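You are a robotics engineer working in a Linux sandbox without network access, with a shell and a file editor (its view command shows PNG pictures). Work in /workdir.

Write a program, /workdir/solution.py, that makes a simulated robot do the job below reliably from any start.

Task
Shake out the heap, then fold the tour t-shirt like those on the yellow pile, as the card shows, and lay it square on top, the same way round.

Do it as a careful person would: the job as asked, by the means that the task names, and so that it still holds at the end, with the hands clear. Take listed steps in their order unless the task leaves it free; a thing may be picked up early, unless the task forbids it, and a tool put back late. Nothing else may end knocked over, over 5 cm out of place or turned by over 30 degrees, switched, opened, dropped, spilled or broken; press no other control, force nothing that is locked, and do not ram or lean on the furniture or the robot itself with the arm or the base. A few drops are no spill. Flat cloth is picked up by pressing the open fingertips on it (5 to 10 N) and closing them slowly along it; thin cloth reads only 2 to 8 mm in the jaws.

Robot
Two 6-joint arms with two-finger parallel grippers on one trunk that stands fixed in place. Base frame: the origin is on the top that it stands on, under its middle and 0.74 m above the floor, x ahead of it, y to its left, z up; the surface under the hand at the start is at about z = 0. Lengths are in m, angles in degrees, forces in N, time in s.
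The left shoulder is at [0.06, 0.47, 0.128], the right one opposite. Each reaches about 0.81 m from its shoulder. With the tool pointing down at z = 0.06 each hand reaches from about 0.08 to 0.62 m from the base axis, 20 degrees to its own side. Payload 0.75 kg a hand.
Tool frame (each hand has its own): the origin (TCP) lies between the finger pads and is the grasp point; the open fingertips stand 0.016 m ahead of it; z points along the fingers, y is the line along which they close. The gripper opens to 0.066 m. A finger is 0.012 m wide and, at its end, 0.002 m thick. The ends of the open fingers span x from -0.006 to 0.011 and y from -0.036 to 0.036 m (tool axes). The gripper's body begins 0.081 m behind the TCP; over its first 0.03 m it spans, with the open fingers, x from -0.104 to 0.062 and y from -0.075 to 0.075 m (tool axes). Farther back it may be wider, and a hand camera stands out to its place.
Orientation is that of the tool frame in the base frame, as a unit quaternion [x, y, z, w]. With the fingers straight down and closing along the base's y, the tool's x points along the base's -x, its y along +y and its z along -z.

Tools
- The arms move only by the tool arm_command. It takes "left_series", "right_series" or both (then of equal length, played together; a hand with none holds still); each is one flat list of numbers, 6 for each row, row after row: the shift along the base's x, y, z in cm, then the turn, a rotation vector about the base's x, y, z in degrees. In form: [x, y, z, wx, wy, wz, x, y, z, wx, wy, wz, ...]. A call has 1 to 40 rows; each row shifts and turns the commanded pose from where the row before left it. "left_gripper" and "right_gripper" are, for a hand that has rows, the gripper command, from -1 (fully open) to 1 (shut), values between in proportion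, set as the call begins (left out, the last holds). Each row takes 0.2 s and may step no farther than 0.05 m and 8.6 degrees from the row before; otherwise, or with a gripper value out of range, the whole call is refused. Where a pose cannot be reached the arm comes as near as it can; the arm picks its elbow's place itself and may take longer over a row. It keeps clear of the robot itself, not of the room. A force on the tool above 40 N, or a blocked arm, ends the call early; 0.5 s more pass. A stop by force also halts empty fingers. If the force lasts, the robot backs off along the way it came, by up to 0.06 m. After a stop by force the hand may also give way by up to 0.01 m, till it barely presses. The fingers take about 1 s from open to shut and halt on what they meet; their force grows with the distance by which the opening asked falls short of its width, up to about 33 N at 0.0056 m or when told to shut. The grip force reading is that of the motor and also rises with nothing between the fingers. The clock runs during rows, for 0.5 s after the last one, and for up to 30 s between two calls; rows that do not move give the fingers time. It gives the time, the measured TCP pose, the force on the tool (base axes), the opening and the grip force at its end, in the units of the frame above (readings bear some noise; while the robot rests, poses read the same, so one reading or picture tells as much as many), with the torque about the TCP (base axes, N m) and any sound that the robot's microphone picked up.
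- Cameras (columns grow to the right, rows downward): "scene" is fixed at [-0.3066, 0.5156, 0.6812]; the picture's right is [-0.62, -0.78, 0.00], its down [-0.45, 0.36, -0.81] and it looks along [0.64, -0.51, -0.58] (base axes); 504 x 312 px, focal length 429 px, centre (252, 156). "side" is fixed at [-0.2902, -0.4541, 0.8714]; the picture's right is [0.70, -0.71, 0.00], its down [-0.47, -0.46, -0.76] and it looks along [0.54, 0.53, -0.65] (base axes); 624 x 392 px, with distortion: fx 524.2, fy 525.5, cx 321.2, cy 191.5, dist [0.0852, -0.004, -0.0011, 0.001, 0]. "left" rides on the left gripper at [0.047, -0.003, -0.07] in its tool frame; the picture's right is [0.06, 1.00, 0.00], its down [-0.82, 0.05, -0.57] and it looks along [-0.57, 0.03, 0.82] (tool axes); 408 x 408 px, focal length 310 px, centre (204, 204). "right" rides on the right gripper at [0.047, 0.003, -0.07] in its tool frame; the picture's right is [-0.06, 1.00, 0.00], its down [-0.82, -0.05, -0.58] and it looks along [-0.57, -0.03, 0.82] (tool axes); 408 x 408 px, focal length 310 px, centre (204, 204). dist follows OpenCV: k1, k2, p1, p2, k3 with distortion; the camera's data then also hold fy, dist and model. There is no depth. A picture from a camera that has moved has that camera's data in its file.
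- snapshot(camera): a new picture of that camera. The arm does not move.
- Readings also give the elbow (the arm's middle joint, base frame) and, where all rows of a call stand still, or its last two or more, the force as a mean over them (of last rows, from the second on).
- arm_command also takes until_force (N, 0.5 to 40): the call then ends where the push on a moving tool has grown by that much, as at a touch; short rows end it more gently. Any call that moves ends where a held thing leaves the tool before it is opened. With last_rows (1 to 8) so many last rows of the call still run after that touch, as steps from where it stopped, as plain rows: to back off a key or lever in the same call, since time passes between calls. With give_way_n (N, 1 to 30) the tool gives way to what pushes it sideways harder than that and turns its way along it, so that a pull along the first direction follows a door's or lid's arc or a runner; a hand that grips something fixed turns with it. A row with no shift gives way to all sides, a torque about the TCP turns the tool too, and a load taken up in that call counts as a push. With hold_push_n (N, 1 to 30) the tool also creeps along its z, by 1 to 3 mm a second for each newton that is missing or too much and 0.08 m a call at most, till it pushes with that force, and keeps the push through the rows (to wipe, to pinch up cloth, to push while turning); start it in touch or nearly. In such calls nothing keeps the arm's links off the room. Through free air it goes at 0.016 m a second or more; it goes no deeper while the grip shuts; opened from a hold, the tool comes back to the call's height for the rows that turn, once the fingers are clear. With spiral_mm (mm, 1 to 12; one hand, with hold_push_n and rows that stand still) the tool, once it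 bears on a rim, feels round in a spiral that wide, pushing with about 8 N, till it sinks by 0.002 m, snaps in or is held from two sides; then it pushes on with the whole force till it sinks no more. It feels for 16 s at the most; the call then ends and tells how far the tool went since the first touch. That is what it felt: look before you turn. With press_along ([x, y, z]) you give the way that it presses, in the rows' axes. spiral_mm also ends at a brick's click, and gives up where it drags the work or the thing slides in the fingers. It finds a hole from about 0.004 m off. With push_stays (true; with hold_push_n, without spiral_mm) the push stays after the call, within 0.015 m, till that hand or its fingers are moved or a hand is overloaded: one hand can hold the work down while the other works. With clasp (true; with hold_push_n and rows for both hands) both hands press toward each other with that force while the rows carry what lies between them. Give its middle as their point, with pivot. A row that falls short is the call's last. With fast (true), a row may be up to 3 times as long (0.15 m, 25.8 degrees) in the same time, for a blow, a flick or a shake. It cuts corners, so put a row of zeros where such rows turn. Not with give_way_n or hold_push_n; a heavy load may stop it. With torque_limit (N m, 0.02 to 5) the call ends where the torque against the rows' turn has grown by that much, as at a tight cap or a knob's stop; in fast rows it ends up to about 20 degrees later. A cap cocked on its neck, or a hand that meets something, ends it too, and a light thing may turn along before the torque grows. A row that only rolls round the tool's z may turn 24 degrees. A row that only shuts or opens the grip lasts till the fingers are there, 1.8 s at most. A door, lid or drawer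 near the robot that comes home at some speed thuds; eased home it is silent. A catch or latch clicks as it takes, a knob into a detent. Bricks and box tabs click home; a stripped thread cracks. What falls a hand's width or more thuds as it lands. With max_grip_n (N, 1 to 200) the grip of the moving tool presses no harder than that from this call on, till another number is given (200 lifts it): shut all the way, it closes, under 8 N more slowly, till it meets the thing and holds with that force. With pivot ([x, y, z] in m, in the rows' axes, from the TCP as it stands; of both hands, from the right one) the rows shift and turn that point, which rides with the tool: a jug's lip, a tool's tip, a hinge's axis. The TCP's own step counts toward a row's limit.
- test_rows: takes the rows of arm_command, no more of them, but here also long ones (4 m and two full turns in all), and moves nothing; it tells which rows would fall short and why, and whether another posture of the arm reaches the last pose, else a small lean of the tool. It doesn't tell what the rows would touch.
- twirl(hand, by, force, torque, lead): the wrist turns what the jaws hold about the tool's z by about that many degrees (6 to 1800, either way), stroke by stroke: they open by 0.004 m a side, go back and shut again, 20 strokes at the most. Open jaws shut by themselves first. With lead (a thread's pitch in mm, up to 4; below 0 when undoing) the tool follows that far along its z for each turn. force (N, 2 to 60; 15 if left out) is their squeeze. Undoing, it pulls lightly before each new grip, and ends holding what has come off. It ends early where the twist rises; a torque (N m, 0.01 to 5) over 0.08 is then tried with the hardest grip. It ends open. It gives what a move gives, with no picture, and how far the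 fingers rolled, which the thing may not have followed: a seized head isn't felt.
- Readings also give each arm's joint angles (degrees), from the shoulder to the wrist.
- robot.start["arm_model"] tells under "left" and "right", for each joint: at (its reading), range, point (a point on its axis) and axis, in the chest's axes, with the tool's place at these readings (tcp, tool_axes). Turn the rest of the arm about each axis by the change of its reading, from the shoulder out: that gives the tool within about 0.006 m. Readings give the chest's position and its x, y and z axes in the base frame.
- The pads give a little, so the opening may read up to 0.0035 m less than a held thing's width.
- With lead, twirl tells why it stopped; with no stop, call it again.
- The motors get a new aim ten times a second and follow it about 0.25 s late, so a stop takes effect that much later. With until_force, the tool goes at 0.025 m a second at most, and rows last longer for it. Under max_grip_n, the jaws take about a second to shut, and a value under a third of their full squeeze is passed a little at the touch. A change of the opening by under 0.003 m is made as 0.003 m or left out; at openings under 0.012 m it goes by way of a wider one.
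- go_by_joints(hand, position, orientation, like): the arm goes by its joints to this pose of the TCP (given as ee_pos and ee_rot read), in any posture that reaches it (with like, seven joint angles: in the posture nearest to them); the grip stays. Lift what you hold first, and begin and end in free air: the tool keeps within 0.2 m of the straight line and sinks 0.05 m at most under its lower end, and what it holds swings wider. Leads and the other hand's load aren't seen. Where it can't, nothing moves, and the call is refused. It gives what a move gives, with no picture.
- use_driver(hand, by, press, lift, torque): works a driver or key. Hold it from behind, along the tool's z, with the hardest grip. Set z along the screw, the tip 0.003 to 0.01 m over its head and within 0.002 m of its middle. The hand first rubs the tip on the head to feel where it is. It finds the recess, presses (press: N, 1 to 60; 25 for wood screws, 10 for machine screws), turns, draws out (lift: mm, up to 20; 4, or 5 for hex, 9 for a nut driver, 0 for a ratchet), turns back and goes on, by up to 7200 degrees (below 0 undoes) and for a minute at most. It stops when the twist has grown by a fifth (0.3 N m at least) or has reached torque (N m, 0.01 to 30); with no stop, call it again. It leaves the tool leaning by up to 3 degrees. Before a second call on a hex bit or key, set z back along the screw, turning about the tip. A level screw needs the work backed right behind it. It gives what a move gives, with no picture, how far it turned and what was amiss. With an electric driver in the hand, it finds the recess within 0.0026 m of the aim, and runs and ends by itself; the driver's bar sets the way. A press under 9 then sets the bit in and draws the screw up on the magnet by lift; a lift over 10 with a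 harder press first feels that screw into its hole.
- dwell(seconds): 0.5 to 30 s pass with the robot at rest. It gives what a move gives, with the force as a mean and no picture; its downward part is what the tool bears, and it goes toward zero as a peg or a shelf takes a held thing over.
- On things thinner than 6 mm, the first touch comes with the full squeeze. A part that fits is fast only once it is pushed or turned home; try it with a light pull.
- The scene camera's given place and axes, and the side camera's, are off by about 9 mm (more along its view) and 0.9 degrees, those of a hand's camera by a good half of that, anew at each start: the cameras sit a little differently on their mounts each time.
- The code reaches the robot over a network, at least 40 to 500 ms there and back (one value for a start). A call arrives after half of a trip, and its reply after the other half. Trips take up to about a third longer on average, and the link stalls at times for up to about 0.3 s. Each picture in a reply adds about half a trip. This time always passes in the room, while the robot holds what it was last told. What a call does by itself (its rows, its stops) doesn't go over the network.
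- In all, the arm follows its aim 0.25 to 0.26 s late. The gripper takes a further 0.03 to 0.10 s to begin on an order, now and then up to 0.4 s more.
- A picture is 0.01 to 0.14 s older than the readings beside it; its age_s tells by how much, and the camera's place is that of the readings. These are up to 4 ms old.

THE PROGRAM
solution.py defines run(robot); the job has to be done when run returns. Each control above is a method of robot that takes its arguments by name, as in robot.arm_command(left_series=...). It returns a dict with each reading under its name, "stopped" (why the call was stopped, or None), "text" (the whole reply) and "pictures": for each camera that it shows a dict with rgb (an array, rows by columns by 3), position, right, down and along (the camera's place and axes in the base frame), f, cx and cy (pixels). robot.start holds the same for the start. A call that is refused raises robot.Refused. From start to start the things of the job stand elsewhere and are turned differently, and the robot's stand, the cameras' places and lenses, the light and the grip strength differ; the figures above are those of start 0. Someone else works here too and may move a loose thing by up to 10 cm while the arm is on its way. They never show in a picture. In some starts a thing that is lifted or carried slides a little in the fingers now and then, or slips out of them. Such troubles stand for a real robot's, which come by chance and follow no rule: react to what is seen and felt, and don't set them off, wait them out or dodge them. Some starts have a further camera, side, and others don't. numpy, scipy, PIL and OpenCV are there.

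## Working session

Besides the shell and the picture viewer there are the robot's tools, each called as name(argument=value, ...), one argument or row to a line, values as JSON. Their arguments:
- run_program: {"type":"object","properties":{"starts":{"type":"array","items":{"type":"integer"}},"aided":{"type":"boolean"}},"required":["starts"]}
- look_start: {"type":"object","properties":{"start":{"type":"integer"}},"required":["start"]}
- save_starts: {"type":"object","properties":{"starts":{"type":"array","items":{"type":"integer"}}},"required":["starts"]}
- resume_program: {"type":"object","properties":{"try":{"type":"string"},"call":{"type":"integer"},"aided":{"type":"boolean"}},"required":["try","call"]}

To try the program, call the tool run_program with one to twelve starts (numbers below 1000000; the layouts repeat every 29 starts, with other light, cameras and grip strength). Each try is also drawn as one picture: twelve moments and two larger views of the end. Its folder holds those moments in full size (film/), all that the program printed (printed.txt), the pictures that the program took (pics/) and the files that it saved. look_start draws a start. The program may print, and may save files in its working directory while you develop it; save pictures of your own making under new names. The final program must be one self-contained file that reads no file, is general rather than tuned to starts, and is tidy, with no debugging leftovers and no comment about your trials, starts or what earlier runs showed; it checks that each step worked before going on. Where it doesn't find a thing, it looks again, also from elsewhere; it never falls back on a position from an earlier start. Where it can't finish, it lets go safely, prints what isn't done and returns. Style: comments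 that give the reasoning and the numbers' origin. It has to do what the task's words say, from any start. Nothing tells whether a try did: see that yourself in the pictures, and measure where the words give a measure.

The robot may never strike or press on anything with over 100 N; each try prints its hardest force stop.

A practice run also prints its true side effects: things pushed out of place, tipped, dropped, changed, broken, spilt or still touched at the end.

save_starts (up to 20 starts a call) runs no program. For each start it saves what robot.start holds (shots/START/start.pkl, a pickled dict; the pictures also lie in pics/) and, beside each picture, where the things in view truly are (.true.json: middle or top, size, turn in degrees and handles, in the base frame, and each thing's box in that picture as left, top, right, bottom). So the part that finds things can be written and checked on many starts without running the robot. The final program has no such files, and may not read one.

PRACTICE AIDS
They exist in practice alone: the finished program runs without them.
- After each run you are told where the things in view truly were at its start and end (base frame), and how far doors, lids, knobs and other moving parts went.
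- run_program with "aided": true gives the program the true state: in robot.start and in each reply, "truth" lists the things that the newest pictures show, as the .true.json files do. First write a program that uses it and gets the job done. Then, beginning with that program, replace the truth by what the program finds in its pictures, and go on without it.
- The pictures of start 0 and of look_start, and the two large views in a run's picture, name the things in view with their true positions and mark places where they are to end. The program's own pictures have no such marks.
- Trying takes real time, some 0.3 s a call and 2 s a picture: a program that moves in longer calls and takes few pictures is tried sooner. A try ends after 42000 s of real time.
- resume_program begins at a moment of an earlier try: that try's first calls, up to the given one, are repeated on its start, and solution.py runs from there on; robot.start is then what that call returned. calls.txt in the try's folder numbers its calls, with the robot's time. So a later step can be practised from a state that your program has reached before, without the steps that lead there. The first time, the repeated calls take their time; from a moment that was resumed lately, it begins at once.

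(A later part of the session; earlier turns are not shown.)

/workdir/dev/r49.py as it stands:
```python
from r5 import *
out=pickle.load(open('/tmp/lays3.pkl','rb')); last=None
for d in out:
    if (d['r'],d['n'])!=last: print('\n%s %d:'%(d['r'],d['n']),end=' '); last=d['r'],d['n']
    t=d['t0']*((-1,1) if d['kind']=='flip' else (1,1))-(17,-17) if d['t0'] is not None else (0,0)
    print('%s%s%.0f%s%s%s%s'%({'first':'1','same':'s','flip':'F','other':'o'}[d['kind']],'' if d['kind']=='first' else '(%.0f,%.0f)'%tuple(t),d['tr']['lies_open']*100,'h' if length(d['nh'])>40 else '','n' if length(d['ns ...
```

```bash
cd /workdir/dev; cat cloth.py; echo ------; cat lay.py; echo -----; cat r5.py
```

```text
"""Stand-in two-layer shirt (PBD, small steps)."""
import numpy as np, cv2
from scipy.spatial import Delaunay
from jit import *
# half pattern: u across, v from hem
PAT=dict(W=.168,L=.472,pit=.285,low=(.218,.272),tip=(.271,.365),sh=(.165,.437),neck=.063,front=.05,back=.015,print_v=.318)
def inpoly(P,pts):
    c=P.astype(np.float32)*1000
    return np.array([cv2.pointPolygonTest(c,(float(x*1000),float(y*1000)),True) for x,y in pts])/1000
def make_mesh(p=PAT,s=.018,layers=2):
    def seg(*k,ends=True):
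        o=[]
        for a,b in zip(k,k[1:]):
            a,b=np.array(a),np.array(b); n=max(1,round(np.linalg.norm(b-a)/s)); o+=[a+(b-a)*i/n for i in range(n)]
        o.append(np.array(k[-1])); return np.array(o if ends else o[1:-1])
    m=lambda a:a[::-1]*[-1,1]
    side=seg((p['W'],0),(p['W'],p['pit']),p['low']); cuff=seg(p['low'],p['tip'],ends=False); top=seg(p['tip'],p['sh'],(p['neck'],p['L'])); hem=seg((-p['W'],0),(p['W'],0),ends=False)
    uv=[];face=[];idx={};T=[];TF=[]
    for f,dep in ((1,p['front']),(-1,p['back'])) if layers==2 else ((1,p['back']),):
        n=round((2*p['neck']+dep)/s); t=np.pi*np.arange(1,n)/n
        neck=np.c_[p['neck']*np.cos(t),p['L']-dep*np.sin(t)] if f>0 else np.c_[np.linspace(1,-1,n+1)[1:-1]*p['neck'],p['L']-dep*np.sin(t)]
        parts=[(side,0),(cuff,f),(top,0),(neck,f),(m(top),0),(m(cuff),f),(m(side),0),(hem,f)]
        B=np.vstack([a for a,_ in parts]); fb=np.concatenate([[k]*len(a) for a,k in parts])
        g=np.array([((i+.5*(j%2))*s,j*s*.866) for j in range(1,40) for i in range(-20,20)]); g=g[inpoly(B,g)>.55*s]
        P=np.vstack([B,g]); ff=np.r_[fb,[f]*len(g)]
        for it in range(8):
            tri=Delaunay(P).simplices; tri=tri[inpoly(B,P[tri].mean(1))>1e-4]
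            if it<7:
                S=np.zeros_like(P);C=np.zeros(len(P))
                for k in range(3): np.add.at(S,tri[:,k],P[tri].mean(1)); np.add.at(C,tri[:,k],1)
                P[len(B):]=(S/C[:,None])[len(B):]
        a,b=P[tri[:,1]]-P[tri[:,0]],P[tri[:,2]]-P[tri[:,0]]; fl=(a[:,0]*b[:,1]-a[:,1]*b[:,0])*f<0; tri[fl]=tri[fl][:,::-1]
        ids=[]
        for q,k in zip(P,ff):
            key=(round(q[0],5),round(q[1],5),k)
            if key not in idx: idx[key]=len(uv); uv.append(q); face.append(k)
            ids.append(idx[key])
        T.append(np.array(ids)[tri]); TF+=[f]*len(tri)
    return np.array(uv),np.array(face),np.vstack(T),np.array(TF)
class Cloth:
    DT=1/1500; SUB=6
    def __init__(s,pat=PAT,c=.016,mu=.5,mut=.5,drag=1.5,h=.003,res=.015,layers=1):
        s.pat=pat; uv,face,T,TF=make_mesh(pat,res,layers); s.layers=layers; s.uv,s.face,s.T,s.TF=uv,face,T,TF; N=s.N=len(uv); s.h=h
        E={}
        for t,f in zip(T,TF):
            for k in range(3): E.setdefault((min(t[k],t[k-1]),max(t[k],t[k-1])),[]).append((t[k-2],f))
        Q=np.zeros((N,N)); cr=lambda a,b:abs(a[0]*b[1]-a[1]*b[0]); cot=lambda a,b:a@b/cr(a,b)
        for (a,b),o in E.items():
            if len(o)==2 and o[0][1]==o[1][1]:
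                cc,d=o[0][0],o[1][0]; e0,e1,e2,e3,e4=uv[b]-uv[a],uv[cc]-uv[a],uv[d]-uv[a],uv[cc]-uv[b],uv[d]-uv[b]
                c1,c2,c3,c4=cot(e0,e1),cot(e0,e2),cot(-e0,e3),cot(-e0,e4); K=np.array([c3+c4,c1+c2,-c1-c3,-c2-c4]); ix=[a,b,cc,d]
                Q[np.ix_(ix,ix)]+=np.outer(K,K)/((cr(e0,e1)+cr(e0,e2))/2)
        s.area=sum(cr(uv[t[1]]-uv[t[0]],uv[t[2]]-uv[t[0]])/2 for t in T); Q/=s.area/N
        qi,qj=np.nonzero(abs(Q)>1e-6); QP=arr(np.searchsorted(qi,np.arange(N+1))); QJ=arr(qj*3); QV=arr(Q[qi,qj])
        ed=np.array(list(E)); col=np.zeros(len(ed),int); used=[set() for _ in range(N)]
        for k,(a,b) in enumerate(ed):
            col[k]=min(set(range(30))-used[a]-used[b]); used[a].add(col[k]); used[b].add(col[k])
        ed=s.ed=ed[np.argsort(col,kind='stable')]; NE=len(ed); EA,EB=arr(ed[:,0]*3),arr(ed[:,1]*3); s.el=np.linalg.norm(uv[ed[:,0]]-uv[ed[:,1]],axis=1); EL=arr(s.el)
        X,P,V,A,NR,N0=[Arr((N,3)) for _ in range(6)]; TS=arr(np.repeat(TF*1.,3)); s.X,s.V=X,V; UV=arr(np.c_[uv,face*1.]); TT=arr(T*3); NT=len(T)
        MC=30000; CI=Arr((MC,4),'i'); CF=Arr((MC,10)); NC=s.NC=Arr(6,'i'); EP=Arr(300000,'i'); EM=Arr((NE,3)); EN=Arr(NE,'i'); H=Arr(1<<15,'i'); NX=Arr(N*3,'i'); ST=Arr(N*3,'i')
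        PI=s.PI=Arr((200,4),'i'); PF=s.PF=Arr((200,12)); OB=s.OB=Arr((24,8)); BOX=s.BOX=Arr(8); PR=s.PR=arr(np.array([9.81*c**3,mu,mut,drag,.03,0.]))
        GH=s.GH=Arr((N,3)); OI=Arr(N*6,'i'); OF=Arr((N*6,8)); dt=s.DT; TB=dt*s.SUB; cell=.02
        cl=lambda x:toint((x+2.)*(1/cell))
        def pairs():
            ce=lambda x:toint((x+2.)*(1/(res+.006))); n=ivar(0)
            with For(0,1<<15) as i: H[i]=-1
            with For(0,NE) as e:
                ia,ib=EA[e],EB[e]; x=(X.v(ia)+X.v(ib))*.5; EM.sv(e*3,x); c0=[ce(x[k]) for k in range(3)]
                with For(c0[0]-1,c0[0]+2) as i:
                  with For(c0[1]-1,c0[1]+2) as j:
                    kxy=(i&31)*1024+(j&31)*32
                    with For(c0[2]-1,c0[2]+2) as z:
                      nx=ivar(H[kxy+(z&31)])
                      with For(0,999) as it:
                        with If(nx<0): it.set(999)
                        skip(nx<0); p=ivar(nx); nx.set(EN[p]); r=EM.v(p*3)-x; skip(r.dot(r)>(res+.003)**2); ic,id_=EA[p],EB[p]
                        skip((ia==ic)|(ia==id_)|(ib==ic)|(ib==id_)|(n>149990)); EP[n*2]=e; EP[n*2,1]=p; n.set(n+1)
                k=(c0[0]&31)*1024+(c0[1]&31)*32+(c0[2]&31); EN[e]=H[k]; H[k]=e
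            NC[4]=n
        def broad():
            with For(0,1<<15) as i: H[i]=-1
            with For(0,N*3,3) as i:
                x=X.v(i); k=(cl(x[0])&31)*1024+(cl(x[1])&31)*32+(cl(x[2])&31); NX[i]=H[k]; H[k]=i; NR.sv(i,Vec(0,0,0))
            n=ivar(0)
            with For(0,NT*3,3) as t:
                ia,ib,ic=TT[t],TT[t,1],TT[t,2]; a,b,c_=X.v(ia),X.v(ib),X.v(ic); e1,e2=b-a,c_-a; nn=e1.cross(e2); i2=1/(nn.dot(nn)+1e-16); nu=nn*sqrt(i2)
                for j in(ia,ib,ic): NR.sv(j,NR.v(j)+nu)
                g1=e2.cross(nn)*i2; g2=nn.cross(e1)*i2; vt=(V.v(ia)+V.v(ib)+V.v(ic))*(1/3); mg=h+.002+fmin(sqrt(vt.dot(vt))*TB,.005)
                lo=[cl(fmin(fmin(a[k],b[k]),c_[k])-mg) for k in range(3)]; hi=[cl(fmax(fmax(a[k],b[k]),c_[k])+mg)+1 for k in range(3)]
                skip((hi[0]-lo[0]>6)|(hi[1]-lo[1]>6)|(hi[2]-lo[2]>6))
                with For(lo[0],hi[0]) as x:
                  with For(lo[1],hi[1]) as y:
                    kxy=(x&31)*1024+(y&31)*32
                    with For(lo[2],hi[2]) as z:
                      nx=ivar(H[kxy+(z&31)])
                      with For(0,999) as it:
                        with If(nx<0): it.set(999)
                        skip(nx<0); p=ivar(nx); nx.set(NX[p]); r=X.v(p)-a; u=r.dot(g1); v=r.dot(g2); w=1-u-v; d=r.dot(nu)
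                        skip(fmin(fmin(fmin(u,v),w)+.12,mg-fabs(d))<0); skip((p==ia)|(p==ib)|(p==ic)|(n>=MC))
                        u=fmax(u,0);v=fmax(v,0);w=fmax(w,0); k=1/(u+v+w); u=u*k;v=v*k;w=w*k
                        q=r-e1*u-e2*v; ql=sqrt(q.dot(q))+1e-9; skip(ql>mg)
                        q=q*(1/ql); o=n*4; CI[o]=p;CI[o,1]=ia;CI[o,2]=ib;CI[o,3]=ic; o=n*10; CF.sv(o,q); CF[o,3]=1.; CF.sv(o,Vec(-w,-u,-v),4); CF[o,7]=1/(1+u*u+v*v+w*w)
                        CF[o,8]=h; n.set(n+1)
            with For(0,NC[4]*2,2) as e:
                e1,e2=EP[e],EP[e,1]; ia,ib,ic,id_=EA[e1],EB[e1],EA[e2],EB[e2]; a,c_=X.v(ia),X.v(ic); d1,d2,r=X.v(ib)-a,X.v(id_)-c_,a-c_
                aa,bb,ee,cc,ff=d1.dot(d1),d1.dot(d2),d2.dot(d2),d1.dot(r),d2.dot(r); den=1/(aa*ee-bb*bb+1e-12); u=(bb*ff-cc*ee)*den; v=(aa*ff-bb*cc)*den
                skip(fmin(fmin(u,1-u),fmin(v,1-v))<-.05); q=r+d1*u-d2*v; ql=sqrt(q.dot(q))+1e-9; skip((ql>h+.003)|(n>=MC))
                o=n*4; CI[o]=ia;CI[o,1]=ib;CI[o,2]=ic;CI[o,3]=id_; o=n*10; CF.sv(o,q*(1/ql)); CF[o,3]=1-u; CF.sv(o,Vec(u,v-1,-v),4); CF[o,7]=1/(2-2*u*(1-u)-2*v*(1-v)); CF[o,8]=h*.8; n.set(n+1)
            NC[0]=n; m=ivar(0)
            with For(0,N*3,3) as i:
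                x=X.v(i); v=V.v(i); nr=NR.v(i); nr=nr*(1/sqrt(nr.dot(nr)+1e-6)); N0.sv(i,nr); vn=v.dot(nr); A.sv(i,nr*(vn*(fabs(vn)+.1)*PR[3]*-1.)+Vec(0,0,-9.81)-v*.3)
                def add(nv,dist,mu_):
                    with If((dist<.012)&(m<N*6)):
                        OI[m]=i; o=m*8; OF.sv(o,nv); OF[o,3]=x.dot(nv)-fmax(dist,-.001); OF[o,4]=mu_; m.set(m+1)
                add(Vec(0,0,1),x[2]-h/2,PR[2])
                with For(0,NC[2]*8,8) as o:
                    r=x-OB.v(o); ax=OB.v(o,3); r=r-ax*clamp(r.dot(ax)*OB[o,7],0,1); d=sqrt(r.dot(r))+1e-9; add(r*(1/d),d-OB[o,6],.3)
                rx_,ry_=x[0]-BOX[0],x[1]-BOX[1]; lu,lv=rx_*BOX[2]+ry_*BOX[3],ry_*BOX[2]-rx_*BOX[3]
                du,dv,dz=lu-clamp(lu,-BOX[4],BOX[4]),lv-clamp(lv,-BOX[5],BOX[5]),fmax(x[2]-BOX[6],1e-5); d=sqrt(du*du+dv*dv+dz*dz)
                add(Vec(du*BOX[2]-dv*BOX[3],du*BOX[3]+dv*BOX[2],dz)*(1/d),d-.012-h/2,PR[1])
            NC[3]=m
        AB=Arr((N,3))
        def bend():
            with For(0,N) as i:
                f=Vec(0,0,0).var()
                with For(QP[i],QP[i,1]) as k: f.set(f+X.v(QJ[k])*QV[k])
                j=i*3; AB.sv(j,A.v(j)-f*PR[0])
        def sub():
            with For(0,N*3) as i:
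                x=X[i]; P[i]=x; X[i]=x+(V[i]+AB[i]*dt)*dt
            with For(0,NE) as e:
                a,b=EA[e],EB[e]; xa,xb=X.v(a),X.v(b); d=xb-xa; k=1-EL[e]/sqrt(d.dot(d)+1e-12); d=d*(fmax(k,k*.15)*.5); X.sv(a,xa+d); X.sv(b,xb-d)
            with For(0,NC[1]) as e:
                o=e*4; ix=[PI[o,k] for k in range(3)]; o=e*12; w=PF.v(o); tg=PF.v(o,3)+PF.v(o,6); PF.sv(o,tg,3)
                d=(tg-X.v(ix[0])*w[0]-X.v(ix[1])*w[1]-X.v(ix[2])*w[2]); d=d*(fmin(1,.003/sqrt(d.dot(d)+1e-12))/w.dot(w))
                for k in range(3): X.sv(ix[k],X.v(ix[k])+d*w[k])
            with For(0,NC[0]) as e:
                o=e*4; ix=[CI[o,k] for k in range(4)]; o=e*10; nv=CF.v(o); w=[CF[o,3+k] for k in range(4)]; xs=[X.v(j) for j in ix]
                r=xs[0]*w[0]+xs[1]*w[1]+xs[2]*w[2]+xs[3]*w[3]; pen=CF[o,8]-r.dot(nv); skip(pen<0)
                dv=r-(P.v(ix[0])*w[0]+P.v(ix[1])*w[1]+P.v(ix[2])*w[2]+P.v(ix[3])*w[3]); dn=dv.dot(nv); dv=dv-nv*dn
                pen=fmin(pen,fmax(-dn,0)+pen*pen*(.15/h)); d=(nv*pen-dv*fmin(1,PR[1]*pen/sqrt(dv.dot(dv)+1e-18)))*CF[o,7]
                for k in range(4): X.sv(ix[k],xs[k]+d*w[k])
            with For(0,NC[3]) as e:
                i=OI[e]; o=e*8; x=X.v(i); nv=OF.v(o); pen=OF[o,3]-x.dot(nv); skip(pen<0)
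                dv=x-P.v(i); dn=dv.dot(nv); dv=dv-nv*dn; pen=fmin(pen,fmax(-dn,0)+1e-4); X.sv(i,x+nv*pen-dv*fmin(1,OF[o,4]*pen/sqrt(dv.dot(dv)+1e-18)))
            with For(0,N*3) as i: V[i]=clamp((X[i]-P[i])*(1/dt),-3,3)
        def damp():
            with For(0,NE) as e:
                a,b=EA[e],EB[e]; va,vb=V.v(a),V.v(b); d=(vb-va)*PR[4]; V.sv(a,va+d); V.sv(b,vb-d)
        kp=kernel(pairs); s.nb=0; kb,k1,k2,k3=kernel(broad),kernel(bend),kernel(sub),kernel(damp)
        def block():
            if s.nb%3==0: kp()
            kb(); s.nb+=1
            for _ in range(s.SUB//2): k1();k2();k2()
            k3()
        s.block=block; BOX.np[:]=[9,9,1,0,.1,.1,.03,0]
        near=lambda q:int(np.argmin(np.linalg.norm(uv-q,axis=1)+abs(face)))
        s.corners=[near((-pat['W'],0)),near((pat['W'],0)),near(pat['tip']),near((-pat['tip'][0],pat['tip'][1]))]; s.neckv=[near((k*pat['neck'],pat['L'])) for k in(-1,1)]
        s.flat()
    @property
    def x(s): return s.X.np
    def flat(s,hem=(.28,-.03),phi=90,up=1):
        a=np.array([np.cos(np.radians(phi)),np.sin(np.radians(phi))]); r=np.array([a[1],-a[0]])*up
        s.x[:,:2]=hem+s.uv[:,:1]*r+s.uv[:,1:]*a; s.x[:,2]=s.h*(1.1+.55*s.face*up); s.V.np[:]=0
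    def pins(s,tri,w,now,to,n):
        k=len(tri); s.NC.np[1]=k
        if k: s.PI.np[:k,:3]=s.T[tri]*3; s.PF.np[:k,:3]=w; s.PF.np[:k,3:6]=now; s.PF.np[:k,6:9]=(to-now)/(n*s.SUB)
    def run(s,n):
        for _ in range(n): s.block()
    def cast(s,a,b):
        """triangles that the segment a-b crosses: index, weights, share of the way"""
        t=s.x[s.T].astype(float); d=b-a; e1,e2=t[:,1]-t[:,0],t[:,2]-t[:,0]; p=np.cross(d,e2); det=(e1*p).sum(1)+1e-18; r=a-t[:,0]
        u=(r*p).sum(1)/det; q=np.cross(r,e1); v=q@d/det; k=(e2*q).sum(1)/det; ok=np.nonzero((u>=0)&(v>=0)&(u+v<=1)&(k>=0)&(k<=1))[0]
        return ok,np.c_[1-u-v,u,v][ok],k[ok]
    def crossings(s):
        from scipy.spatial import cKDTree
        x=s.x.astype(float); L=cKDTree(x[s.ed].mean(1)).sparse_distance_matrix(cKDTree(x[s.T].mean(1)),.02,output_type='ndarray'); e,T=s.ed[L['i']],s.T[L['j']]
        ok=~(e[:,:,None]==T[:,None]).any((1,2)); e,t=x[e[ok]],x[T[ok]]; d=e[:,1]-e[:,0]; e1,e2=t[:,1]-t[:,0],t[:,2]-t[:,0]; p=np.cross(d,e2); det=(e1*p).sum(1)+1e-18; r=e[:,0]-t[:,0]
        u=(r*p).sum(1)/det; q=np.cross(r,e1); v=(q*d).sum(1)/det; k=(e2*q).sum(1)/det
        hit=(u>0)&(v>0)&(u+v<1)&(k>0)&(k<1); s.hit=np.r_[s.ed[L['i']][ok][hit].ravel(),T[ok][hit].ravel()]; return int(hit.sum())
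def make_raster(W,H,MV=12000,MT=16000):
    VX=Arr((MV,3)); TR=Arr((MT,3),'i'); NN=Arr(4,'i'); Z=Arr(W*H); ID=Arr(W*H,'i'); BU=Arr(W*H); BV=Arr(W*H); SZ=Arr(2)
    @kernel
    def k():
        with For(0,NN[0]) as t:
            o=t*3; a,b,c=VX.v(TR[o]),VX.v(TR[o,1]),VX.v(TR[o,2]); skip(fmin(fmin(a[2],b[2]),c[2])<=0)
            e1,e2=b-a,c-a; det=e1[0]*e2[1]-e1[1]*e2[0]; skip(fabs(det)<1e-6); det=1/det
            lo=[toint(clamp(fmin(fmin(a[j],b[j]),c[j])+.999,0,SZ[j])) for j in(0,1)]; hi=[toint(clamp(fmax(fmax(a[j],b[j]),c[j])+1,0,SZ[j])) for j in(0,1)]
            with For(lo[1],hi[1]) as y:
                ry=tofloat(y)-a[1]; row=y*NN[1]
                with For(lo[0],hi[0]) as x:
                    rx=tofloat(x)-a[0]; u=(rx*e2[1]-ry*e2[0])*det; v=(ry*e1[0]-rx*e1[1])*det; skip(fmin(fmin(u,v),1-u-v)<-1e-5)
                    z=a[2]+e1[2]*u+e2[2]*v; p=row+x; skip(z<Z[p]); Z[p]=z; ID[p]=t; BU[p]=u*b[2]/z; BV[p]=v*c[2]/z
    def raster(px,iz,T,w,h):
        VX.np[:len(px),:2]=px; VX.np[:len(px),2]=iz; TR.np[:len(T)]=T*3; NN.np[:2]=len(T),w; SZ.np[:]=w,h; Z.np[:w*h]=0; ID.np[:w*h]=-1; k()
        return [a.np[:w*h].reshape(h,w).copy() for a in(ID,BU,BV,Z)]
    return raster
raster=make_raster(1300,900)
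def normals(x,T):
    n=np.cross(x[T[:,1]]-x[T[:,0]],x[T[:,2]]-x[T[:,0]]); return n/(np.linalg.norm(n,axis=1,keepdims=True)+1e-12)
def quick(c,R=np.array([[0,-1,0],[-1,0,0],[0,0,-1.]]),centre=(.3,.15,0),sc=450,size=300):
    p=(c.x-centre)@R.T; ID,u,v,z=raster(p[:,:2]*sc+size/2,100-p[:,2],c.T,size,size); n=normals(c.x,c.T)@R.T
    sh=.35+.65*abs(n@np.array([.35,.35,.87])); col=np.where((c.TF>0)[:,None],[40,190,250],[90,220,170])*sh[:,None]; col[n[:,2]>0]=col[n[:,2]>0]*[3,.5,.5]
    im=np.where((ID>=0)[...,None],col[ID].clip(0,255),60).astype(np.uint8)
    for k,i in enumerate(c.corners): cv2.circle(im,tuple((p[i,:2]*sc+size/2).astype(int).tolist()),3,(0,0,255) if k<2 else (255,255,255),-1)
    return im
if __name__=='__main__':
    import time; from m import mont
    import sys; c=Cloth(**eval('dict(%s)'%sys.argv[1])); print(c.N,len(c.T),c.area); ims=[]; S=np.array([[0,-1,0],[0,0,-1],[1.,0,0]])
    def show(): ims.extend([quick(c),quick(c,S,(.3,.15,.3))]); print(c.NC.np,c.crossings(),abs(c.V.np).max(),c.x[:,2].max(),time.time()-t0)
    t0=time.time(); c.run(125); show()
    def carry(p,way):
        tri,w,_=c.cast(np.r_[p,1],np.r_[p,-1]); now=(c.x[c.T[tri]]*w[...,None]).sum(1)
        for d,T in way:
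            n=int(T*250); c.pins(tri,w,now,now+d,n); c.run(n); now=now+d
        c.NC.np[1]=0
    carry((.3,.2),[((0,0,.45),1.2),((0,0,0),1)]); show(); c.run(400); show()
    carry(c.x[c.corners[0],:2]*.93+c.x[:,:2].mean(0)*.07,[((0,0,.6),1.5)]+[((0,.1,0),.2),((0,-.1,0),.2)]*3+[((0,0,0),1)]); show(); c.run(400); show()
    c.flat(); carry((.42,0.),[((-.04,0,.03),.5),((-.04,0,-.025),.5)]); c.run(200); show()
    mont(ims,'/workdir/view/a.jpg',4,300)
------
from fake import things
from rl import *
half=np.array([(0,0),(.168,0),(.168,.285),(.218,.272),(.271,.365),(.165,.437),(.063,.472),(0,.46)]); O=np.vstack([half,half[::-1]*[-1,1]])
O=np.vstack([np.linspace(a,b,8) for a,b in zip(O,O[1:])])-[0,.25]
def boxd(P,c,yaw,h): q=abs((P-c)@rz(yaw)[:2,:2])-h; return length(np.maximum(q,0))+np.minimum(q.max(-1),0)
for n in range(29):
    th={}
    for f in sorted(glob.glob(f'/workdir/shots/{n}/pics/*.true.json')):
        for t in json.load(open(f))['things']:
            if not(t['name'].startswith('folded') and t['centre'][2]<.02): th[t['name']]=t
    for f in glob.glob(f'/workdir/runs/007_start{n}/log.pkl'):
        for e in read_log(f):
            if e[0]!='note':
                for t in e[4].get('truth') or []:
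                    if t['name']=='folding card': th[t['name']]=t
    if 'folding card' not in th or n==22: continue
    k,p=th['folding card'],th['folded tour t-shirt']; C=np.stack(np.meshgrid(np.arange(.1,.5,.005),np.arange(.05,.35,.005)),-1).reshape(-1,1,2); o=[]
    for phi in (0,20,40,50,60,70,80,90,100,120,180,220,240,270,300,330):
        P=C+O@rz(phi-90)[:2,:2].T
        d=np.minimum.reduce([boxd(P,k['centre'][:2],k['yaw'],[.21,.0965]),boxd(P,p['centre'][:2],p['yaw'],[.105,.12]),length(P)-.047,length(P-[.06,.47])-.10,.55-P[...,1],P[...,0]+.08]).min(1)
        o.append('%4.0f'%(d.max()*1e3))
    R=rz(k['yaw'])[:2,:2]; cs=np.array(k['centre'][:2])+np.array([[-.21,-.0965],[.21,-.0965]])@R.T
    print('%2d'%n,*o,cs.round(2).ravel(),np.round(p['centre'][:2],2),p['yaw']+90)
-----
# r5.py round "[starts]" : results of side lays (raw top views)
from r3 import *
def topview(s,box=(.62,.53,-.06,-.17),res=.001,z=.004,marks=True):
    x1,y1,x0,y0=box; sh=(int((x1-x0)/res),int((y1-y0)/res)); G=np.stack(np.meshgrid(x1-res*np.arange(sh[0]),y1-res*np.arange(sh[1]),indexing='ij'),-1); tot=np.zeros(sh,np.float32)+1e-9; im=np.zeros(sh+(3,),np.float32)
    for p in s['P']:
        if p.name not in HANDS: continue
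        f=lambda a:p.onto(a,np.array([x1,y1,z]),(0,-res,0),(-res,0,0),sh); ex=yellowness(p.rgb)-s['wood'][p.name]
        w=(f(shrink(ex>-.11,3).astype(np.float32))>.99)+1e-4*(f(np.ones(ex.shape,np.float32))>.99); w=w*np.exp(-12*length(G-p.pos[:2])/p.pos[2])*1e6
        wood=np.median(p.rgb[abs(ex)<.04][:,0]) if (abs(ex)<.04).any() else 150
        im+=w[...,None]*f(p.rgb)*(165/wood); tot+=w
    im=(im/tot[...,None])[...,::-1].clip(0,255).astype(np.uint8).copy(); q=lambda p:(int(round((y1-p[1])/res)),int(round((x1-p[0])/res)))
    if marks and s['tr'] and 'own_corners' in s['tr']:
        for i,c in enumerate(s['tr']['own_corners']+[s['tr']['neck']]): cv2.circle(im,q(c),3,[(0,0,255),(255,0,255),(255,0,0),(255,255,0),(255,255,255)][i],-1)
    if marks:
        for sp in s.get('spots',{}).values(): a,b=tipsof(sp); cv2.line(im,q(a),q(b),(0,160,0),2)
    return im,q
if __name__=='__main__':
    ims=[]
    for n in eval(sys.argv[2]):
        for s in stages(n,sys.argv[1]):
            if s['stage']=='spread' and 'rep' in s and eval(sys.argv[3],{'o':s['tr']['lies_open'],'t':s['t']}):
                im,q=topview(s,res=.0015); cv2.putText(im,'%d t%.0f %.2f'%(n,s['t'],s['tr']['lies_open']),(3,18),0,.7,(255,255,255),2); ims.append(im)
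    print(len(ims)); c=int(sys.argv[4]); mont(ims,'/workdir/view/a.jpg',c,min(450,int(2000/c)))
```

```bash
cd /workdir/dev; cat r3.py | head -40; time python3 r47.py; python3 r48.py; python3 r49.py
```

```text
# r3.py round "[starts]" : fold stages with lies and spots
from rl import *
def tipsof(sp):
    if 'xy' in sp: d=toward(sp['closing'])*sp['opening']/2; return sp['xy']-d,sp['xy']+d
    if 'tips' in sp: return sp['tips']
    return sp['inner'],sp['inner']+toward(sp['outward'])*sp['opening']
def stages(n,r):
    G=L(n,r); C=Calibration(['left','right','scene','side']); out=[]; P=[]; sp=None
    for k,t,w,a,rep in G:
        if k=='note' and a[0]=='cal': C.errors=rep['errors']; wood=rep['wood']
        if k=='arm_command': P=[]
        if k=='snapshot': P.append(C.correct(Picture(a['camera'],rep['pictures'][a['camera']])))
        if k=='note' and a[0]=='look': out.append(dict(stage=a[1],t=t,P=list(P),tr=rep.get('truth'),wood=wood))
        if k=='note' and a[0] in('spread','lie') and out: out[-1]['lie']=Lie(*rep['lie']); out[-1]['rep']=rep
        if k=='note' and a[0]=='spots' and out: out[-1].setdefault('spots',rep['spots']); sp=rep['spots']
        if k=='note' and a[0]=='pinch' and out and 'spots' in out[-1] and out[-1]['spots'] is sp and 'xy' not in list(sp.values())[0]:
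            for h in sp:
                p=rep['pose'][h]; R=axes_of(h,p); c=p[:3]+R@[.002,0,TIP]; sp[h]['tips']=[(c+k*R[:,1]*sp[h]['opening']/2)[:2] for k in(-1,1)]
    return out
def draw(n,s,z=.005,k=1):
    T=Top([(p,yellowness(p.rgb)-s['wood'][p.name]) for p in s['P'] if p.name in HANDS],z); im=cv2.resize(T.rgb[...,::-1].clip(0,255).astype(np.uint8),None,fx=k,fy=k,interpolation=cv2.INTER_CUBIC); q=lambda p:tuple(((map_cell(p)+.5)*k-.5).round().astype(int).tolist())
    if 'lie' in s: cv2.line(im,q(s['lie'].place((-.1,0))),q(s['lie'].place((.1,0))),(255,255,255)); cv2.line(im,q(s['lie'].origin),q(s['lie'].place((0,.472 if s['stage']!='hem' else -.23))),(255,255,255))
    for sp in s.get('spots',{}).values(): a,b=tipsof(sp); cv2.line(im,q(a),q(b),(0,200,0),2)
    if s['tr'] and 'own_corners' in s['tr']:
        for i,c in enumerate(s['tr']['own_corners']+[s['tr']['neck']]): cv2.circle(im,q(c),2,[(0,0,255),(255,0,255),(255,0,0),(255,255,0),(255,255,255)][i],-1)
    im=(im[70*k:400*k,90*k:470*k] if s['stage']!='end' else im[220*k:430*k,350*k:592*k]).copy(); cv2.putText(im,'%d %s t%.0f'%(n,s['stage'],s['t']),(3,14),0,.5,(255,255,255),1); return im
if __name__=='__main__':
    rows=[]
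    for n in eval(sys.argv[2]):
        S=stages(n,sys.argv[1]); i=[j for j,s in enumerate(S) if s['stage']!='spread']
        if i: rows.append([draw(n,s,.045 if s['stage']=='end' else .005) for s in S[i[0]-1:][:6]])
    k=max(map(len,rows)); mont([i for r in rows for i in (r+[r[0]*0]*k)[:k]],'/workdir/view/a.jpg',k,min(330,int(2000/k*330/380)))
first T-1              n 45 open 60->84  P95 0.04 | nearhem>40: 0.67  mean [40. 40.] | farhem [-19.  37.] | nearsl>35 0.29 farsl>25 0.40 neck>15 0.27
first T0               n  7 open 62->80  P95 0.00 | nearhem>40: 0.86  mean [45. 64.] | farhem [-32.  34.] | nearsl>35 0.14 farsl>25 0.57 neck>15 0.71
first T1               n  6 open 63->84  P95 0.17 | nearhem>40: 0.33  mean [29. 25.] | farhem [-22.  26.] | nearsl>35 0.17 farsl>25 0.33 neck>15 0.50
first T2               n 17 open 62->80  P95 0.00 | nearhem>40: 0.53  mean [25. 50.] | farhem [-25.  27.] | nearsl>35 0.65 farsl>25 0.59 neck>15 0.47
flip T-1               n 29 open 89->90  P95 0.17 | nearhem>40: 0.31  mean [19. 19.] | farhem [-13.  13.] | nearsl>35 0.24 farsl>25 0.31 neck>15 0.24
flip T0                n  1 open 86->96  P95 1.00 | nearhem>40: 0.00  mean [24. 13.] | farhem [-3.  1.] | nearsl>35 0.00 farsl>25 0.00 neck>15 0.00
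flip T1                n  5 open 83->88  P95 0.00 | nearhem>40: 0.20  mean [19. 15.] | farhem [-10.   4.] | nearsl>35 0.20 farsl>25 0.40 neck>15 0.60
flip T2                n 10 open 87->85  P95 0.20 | nearhem>40: 0.00  mean [4. 8.] | farhem [-5.  2.] | nearsl>35 0.40 farsl>25 0.30 neck>15 0.60
same T-1               n120 open 88->90  P95 0.21 | nearhem>40: 0.63  mean [45. 42.] | farhem [-22.  19.] | nearsl>35 0.11 farsl>25 0.10 neck>15 0.05
same T0                n 14 open 79->84  P95 0.00 | nearhem>40: 0.64  mean [49. 57.] | farhem [-34.  22.] | nearsl>35 0.29 farsl>25 0.36 neck>15 0.43
same T1                n 14 open 83->86  P95 0.14 | nearhem>40: 0.64  mean [57. 43.] | farhem [-14.  22.] | nearsl>35 0.07 farsl>25 0.36 neck>15 0.36
same T2                n 26 open 83->82  P95 0.08 | nearhem>40: 0.62  mean [54. 57.] | farhem [-18.  23.] | nearsl>35 0.35 farsl>25 0.35 neck>15 0.42
true1 T-1              n 66 open 89->92  P95 0.35 | nearhem>40: 0.32  mean [23. 19.] | farhem [-5.  8.] | nearsl>35 0.18 farsl>25 0.27 neck>15 0.12
true1 T0               n  6 open 79->87  P95 0.17 | nearhem>40: 0.00  mean [ 7. 13.] | farhem [-0.  3.] | nearsl>35 0.50 farsl>25 0.50 neck>15 0.67
true1 T1               n 11 open 84->88  P95 0.09 | nearhem>40: 0.36  mean [40. 22.] | farhem [-6.  5.] | nearsl>35 0.09 farsl>25 0.36 neck>15 0.45
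true1 T2               n 29 open 85->84  P95 0.14 | nearhem>40: 0.31  mean [30. 35.] | farhem [-6.  8.] | nearsl>35 0.41 farsl>25 0.41 neck>15 0.52
true0 T-1              n 84 open 88->89  P95 0.08 | nearhem>40: 0.77  mean [53. 53.] | farhem [-32.  26.] | nearsl>35 0.10 farsl>25 0.04 neck>15 0.06
true0 T0               n  9 open 80->83  P95 0.00 | nearhem>40: 1.00  mean [75. 81.] | farhem [-52.  32.] | nearsl>35 0.11 farsl>25 0.22 neck>15 0.22
true0 T1               n  8 open 81->84  P95 0.12 | nearhem>40: 0.75  mean [56. 55.] | farhem [-23.  33.] | nearsl>35 0.12 farsl>25 0.38 neck>15 0.38
true0 T2               n  8 open 81->81  P95 0.00 | nearhem>40: 1.00  mean [86. 76.] | farhem [-53.  55.] | nearsl>35 0.12 farsl>25 0.00 neck>15 0.25

021 34: 184h s(-4,25)92 F(-1,-5)95 
021 36: 186h s(-22,10)87h s(-31,7)89h s(-27,-0)86h s(-31,-2)90h s(-21,-4)90h s(-16,-4)95 
021 39: 190f s(-6,14)95 
021 42: 191 s(-6,31)91h s(-11,34)91 F(-1,4)97 F(16,-13)94n s(-12,10)96 
021 43: 171hn 
021 45: 188hf s(-6,7)89nf s(2,9)97 
021 49: 192n s(-3,10)93n s(-3,9)94n F(-8,5)92f 
021 54: o(-23,57)90h F(-18,41)86hnc s(-24,38)89c s(-23,37)92 s(-25,31)93 
021 57: 184hnc s(-9,5)90c s(-7,8)94 s(5,14)97 
022 58: 177nfc s(-3,21)96 F(7,-1)94 
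022 59: 172hf 186f s(-1,1)89h s(-5,16)91h 
022 60: 177hc s(-9,21)93 
022 61: 182h s(7,17)89h s(-1,26)91h s(-3,29)93h s(-10,29)92n s(-12,29)95h s(-23,20)95 F(-14,7)89hn s(-18,2)92h 191hf F(6,13)91h s(-2,3)92h s(-5,4)95h F(-30,25)90h 
022 62: 171hn 180hnf 183nc F(-2,1)85f F(-14,5)80hnfc F(-16,15)94f 
022 73: 183hfc s(-17,13)92h s(5,17)92 s(2,22)94n 
022 82: 179c F(10,2)95f 
022 84: 176hnc 184hf s(-3,6)88hf s(-3,2)88hnf s(8,1)94hf 
022 85: 186h s(-40,-7)89h F(10,12)93 s(7,0)97h s(5,2)98 
024 87: 174c 181hn s(-13,27)85h s(-17,26)86h s(-18,31)87h s(-20,34)87h 
024 88: 189hf s(-1,16)88h s(-12,12)87h s(-21,12)86h s(-25,19)86h s(-38,15)85h s(-39,10)85h s(-45,12)85h s(-44,12)83h 187hf F(-22,8)83hc s(-39,7)88hn s(-12,-1)93n s(-1,11)93h s(-2,28)91h s(-2,25)90h s(-18,32)87h s(-32,34)84h 193c F(9,25)94n s(-5,17)90h s(0,22)91h s(-19,19)89h 
024 93: 192 F(-6,1)91hc s(-10,2)91hn s(-8,3)97 
024 94: 188h s(-10,10)93 s(-5,20)91h s(-8,22)91h F(8,12)93n s(-8,22)95n s(-9,14)97n F(-4,0)90f F(-1,3)92hf 184hf s(-0,8)81nfc F(9,5)92 s(-11,5)96 
024 97: 181hc s(-13,8)86c s(-8,8)95 195 
024 99: 196 
024 100: 178h s(-52,35)85h s(-29,-7)87h s(-20,-4)91h s(-1,-0)92h s(4,6)95 
024 101: 189h s(-21,-4)80fc s(9,-2)93h s(13,10)92h s(5,20)91h s(2,20)91h s(2,22)87h s(-6,22)87h s(-5,22)87h 184h s(-23,-7)86h s(-16,-10)87h s(-27,-14)86h s(-37,-13)86h s(-36,-10)85h s(-40,-11)85h s(-41,-7)84h s(-38,-12)84h 183nfc F(2,2)92 s(-3,-7)97 
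024 103: 183hf s(-13,30)84h s(-15,28)87h s(-15,27)88h s(-20,26)88h s(-19,21)89hc F(-7,1)95 F(9,-8)97 s(4,5)98 s(4,7)96 191fc s(-8,1)85hf 
024 110: 184hnf F(3,8)77fc F(8,4)82c s(-9,4)95 183hnf s(-9,8)89f F(3,4)84nc F(11,-4)89f s(-17,-2)93f s(-4,7)96f 
024 112: 187h s(-27,-5)89h s(-18,7)95h s(-14,4)96 F(-9,-1)90h s(-3,-2)87hn s(-1,-1)94h 
024 115: 189f s(-3,11)90f s(-1,14)91f s(1,14)95 173hn 189h s(7,20)87h s(-5,28)82h 
025 117: 167hfc s(-12,19)66hnc s(-8,30)84h 166hn 186hf s(-8,12)77h s(-9,23)78h 180h s(-12,28)78h s(-13,34)85h 176hf 
025 121: 180hc F(3,-6)92 s(-12,1)97 189h s(-9,8)97 F(10,-8)98 
025 123: 187 s(-2,3)88c s(-1,2)91 s(6,6)94 172hnf 183nfc s(-14,11)95 F(6,6)87nc 
025 124: 185c s(-4,13)85h s(8,24)90h s(2,31)88h 178nfc F(-2,3)83hnfc s(-5,-0)80hnfc s(9,12)74hnfc 176hn s(-13,22)78hn 
025 126: 177hn s(-9,12)76hn s(-11,21)78hnf 184fc F(10,8)92 s(-7,8)74hfc s(3,16)79hfc 180hfc s(-1,36)79h s(-14,33)77hc 
025 127: 195 F(2,-0)96 
025 129: 186c F(3,-0)96 
025 130: 179nfc s(1,1)81c s(11,-2)91h s(13,9)89h 187hn s(7,3)93n F(-1,1)78nfc s(-1,-3)82nfc s(14,10)87hc s(14,16)88h 
025 133: 183h s(-33,26)89h s(-35,18)88h 177hfc s(-54,11)78hfc o(-44,40)88h s(-31,37)87h s(-29,40)88h 
025 134: 181fc s(9,16)82fc s(5,12)80hfc 179nfc s(-7,-0)80nfc s(1,4)78nfc F(-2,3)71nfc s(-4,7)93 F(2,-9)92c 186hnc F(-8,-2)92 s(-9,4)94 s(-5,-0)96 
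025 136: 181fc F(-1,10)80fc s(6,12)81hnf s(-4,16)79hfc 185nfc F(1,9)76nfc s(-6,1)78fc s(9,13)80hfc 183hnf s(-13,9)79nfc s(-3,-4)81hn 185h s(-14,31)82h s(-22,32)85h 
025 137: 175nfc s(-4,10)85nfc F(-7,1)77c s(-9,2)80fc s(-4,3)80fc F(-9,5)81c F(-9,-0)92 
real	0m6.099s
user	0m5.883s
sys	0m0.176s
```

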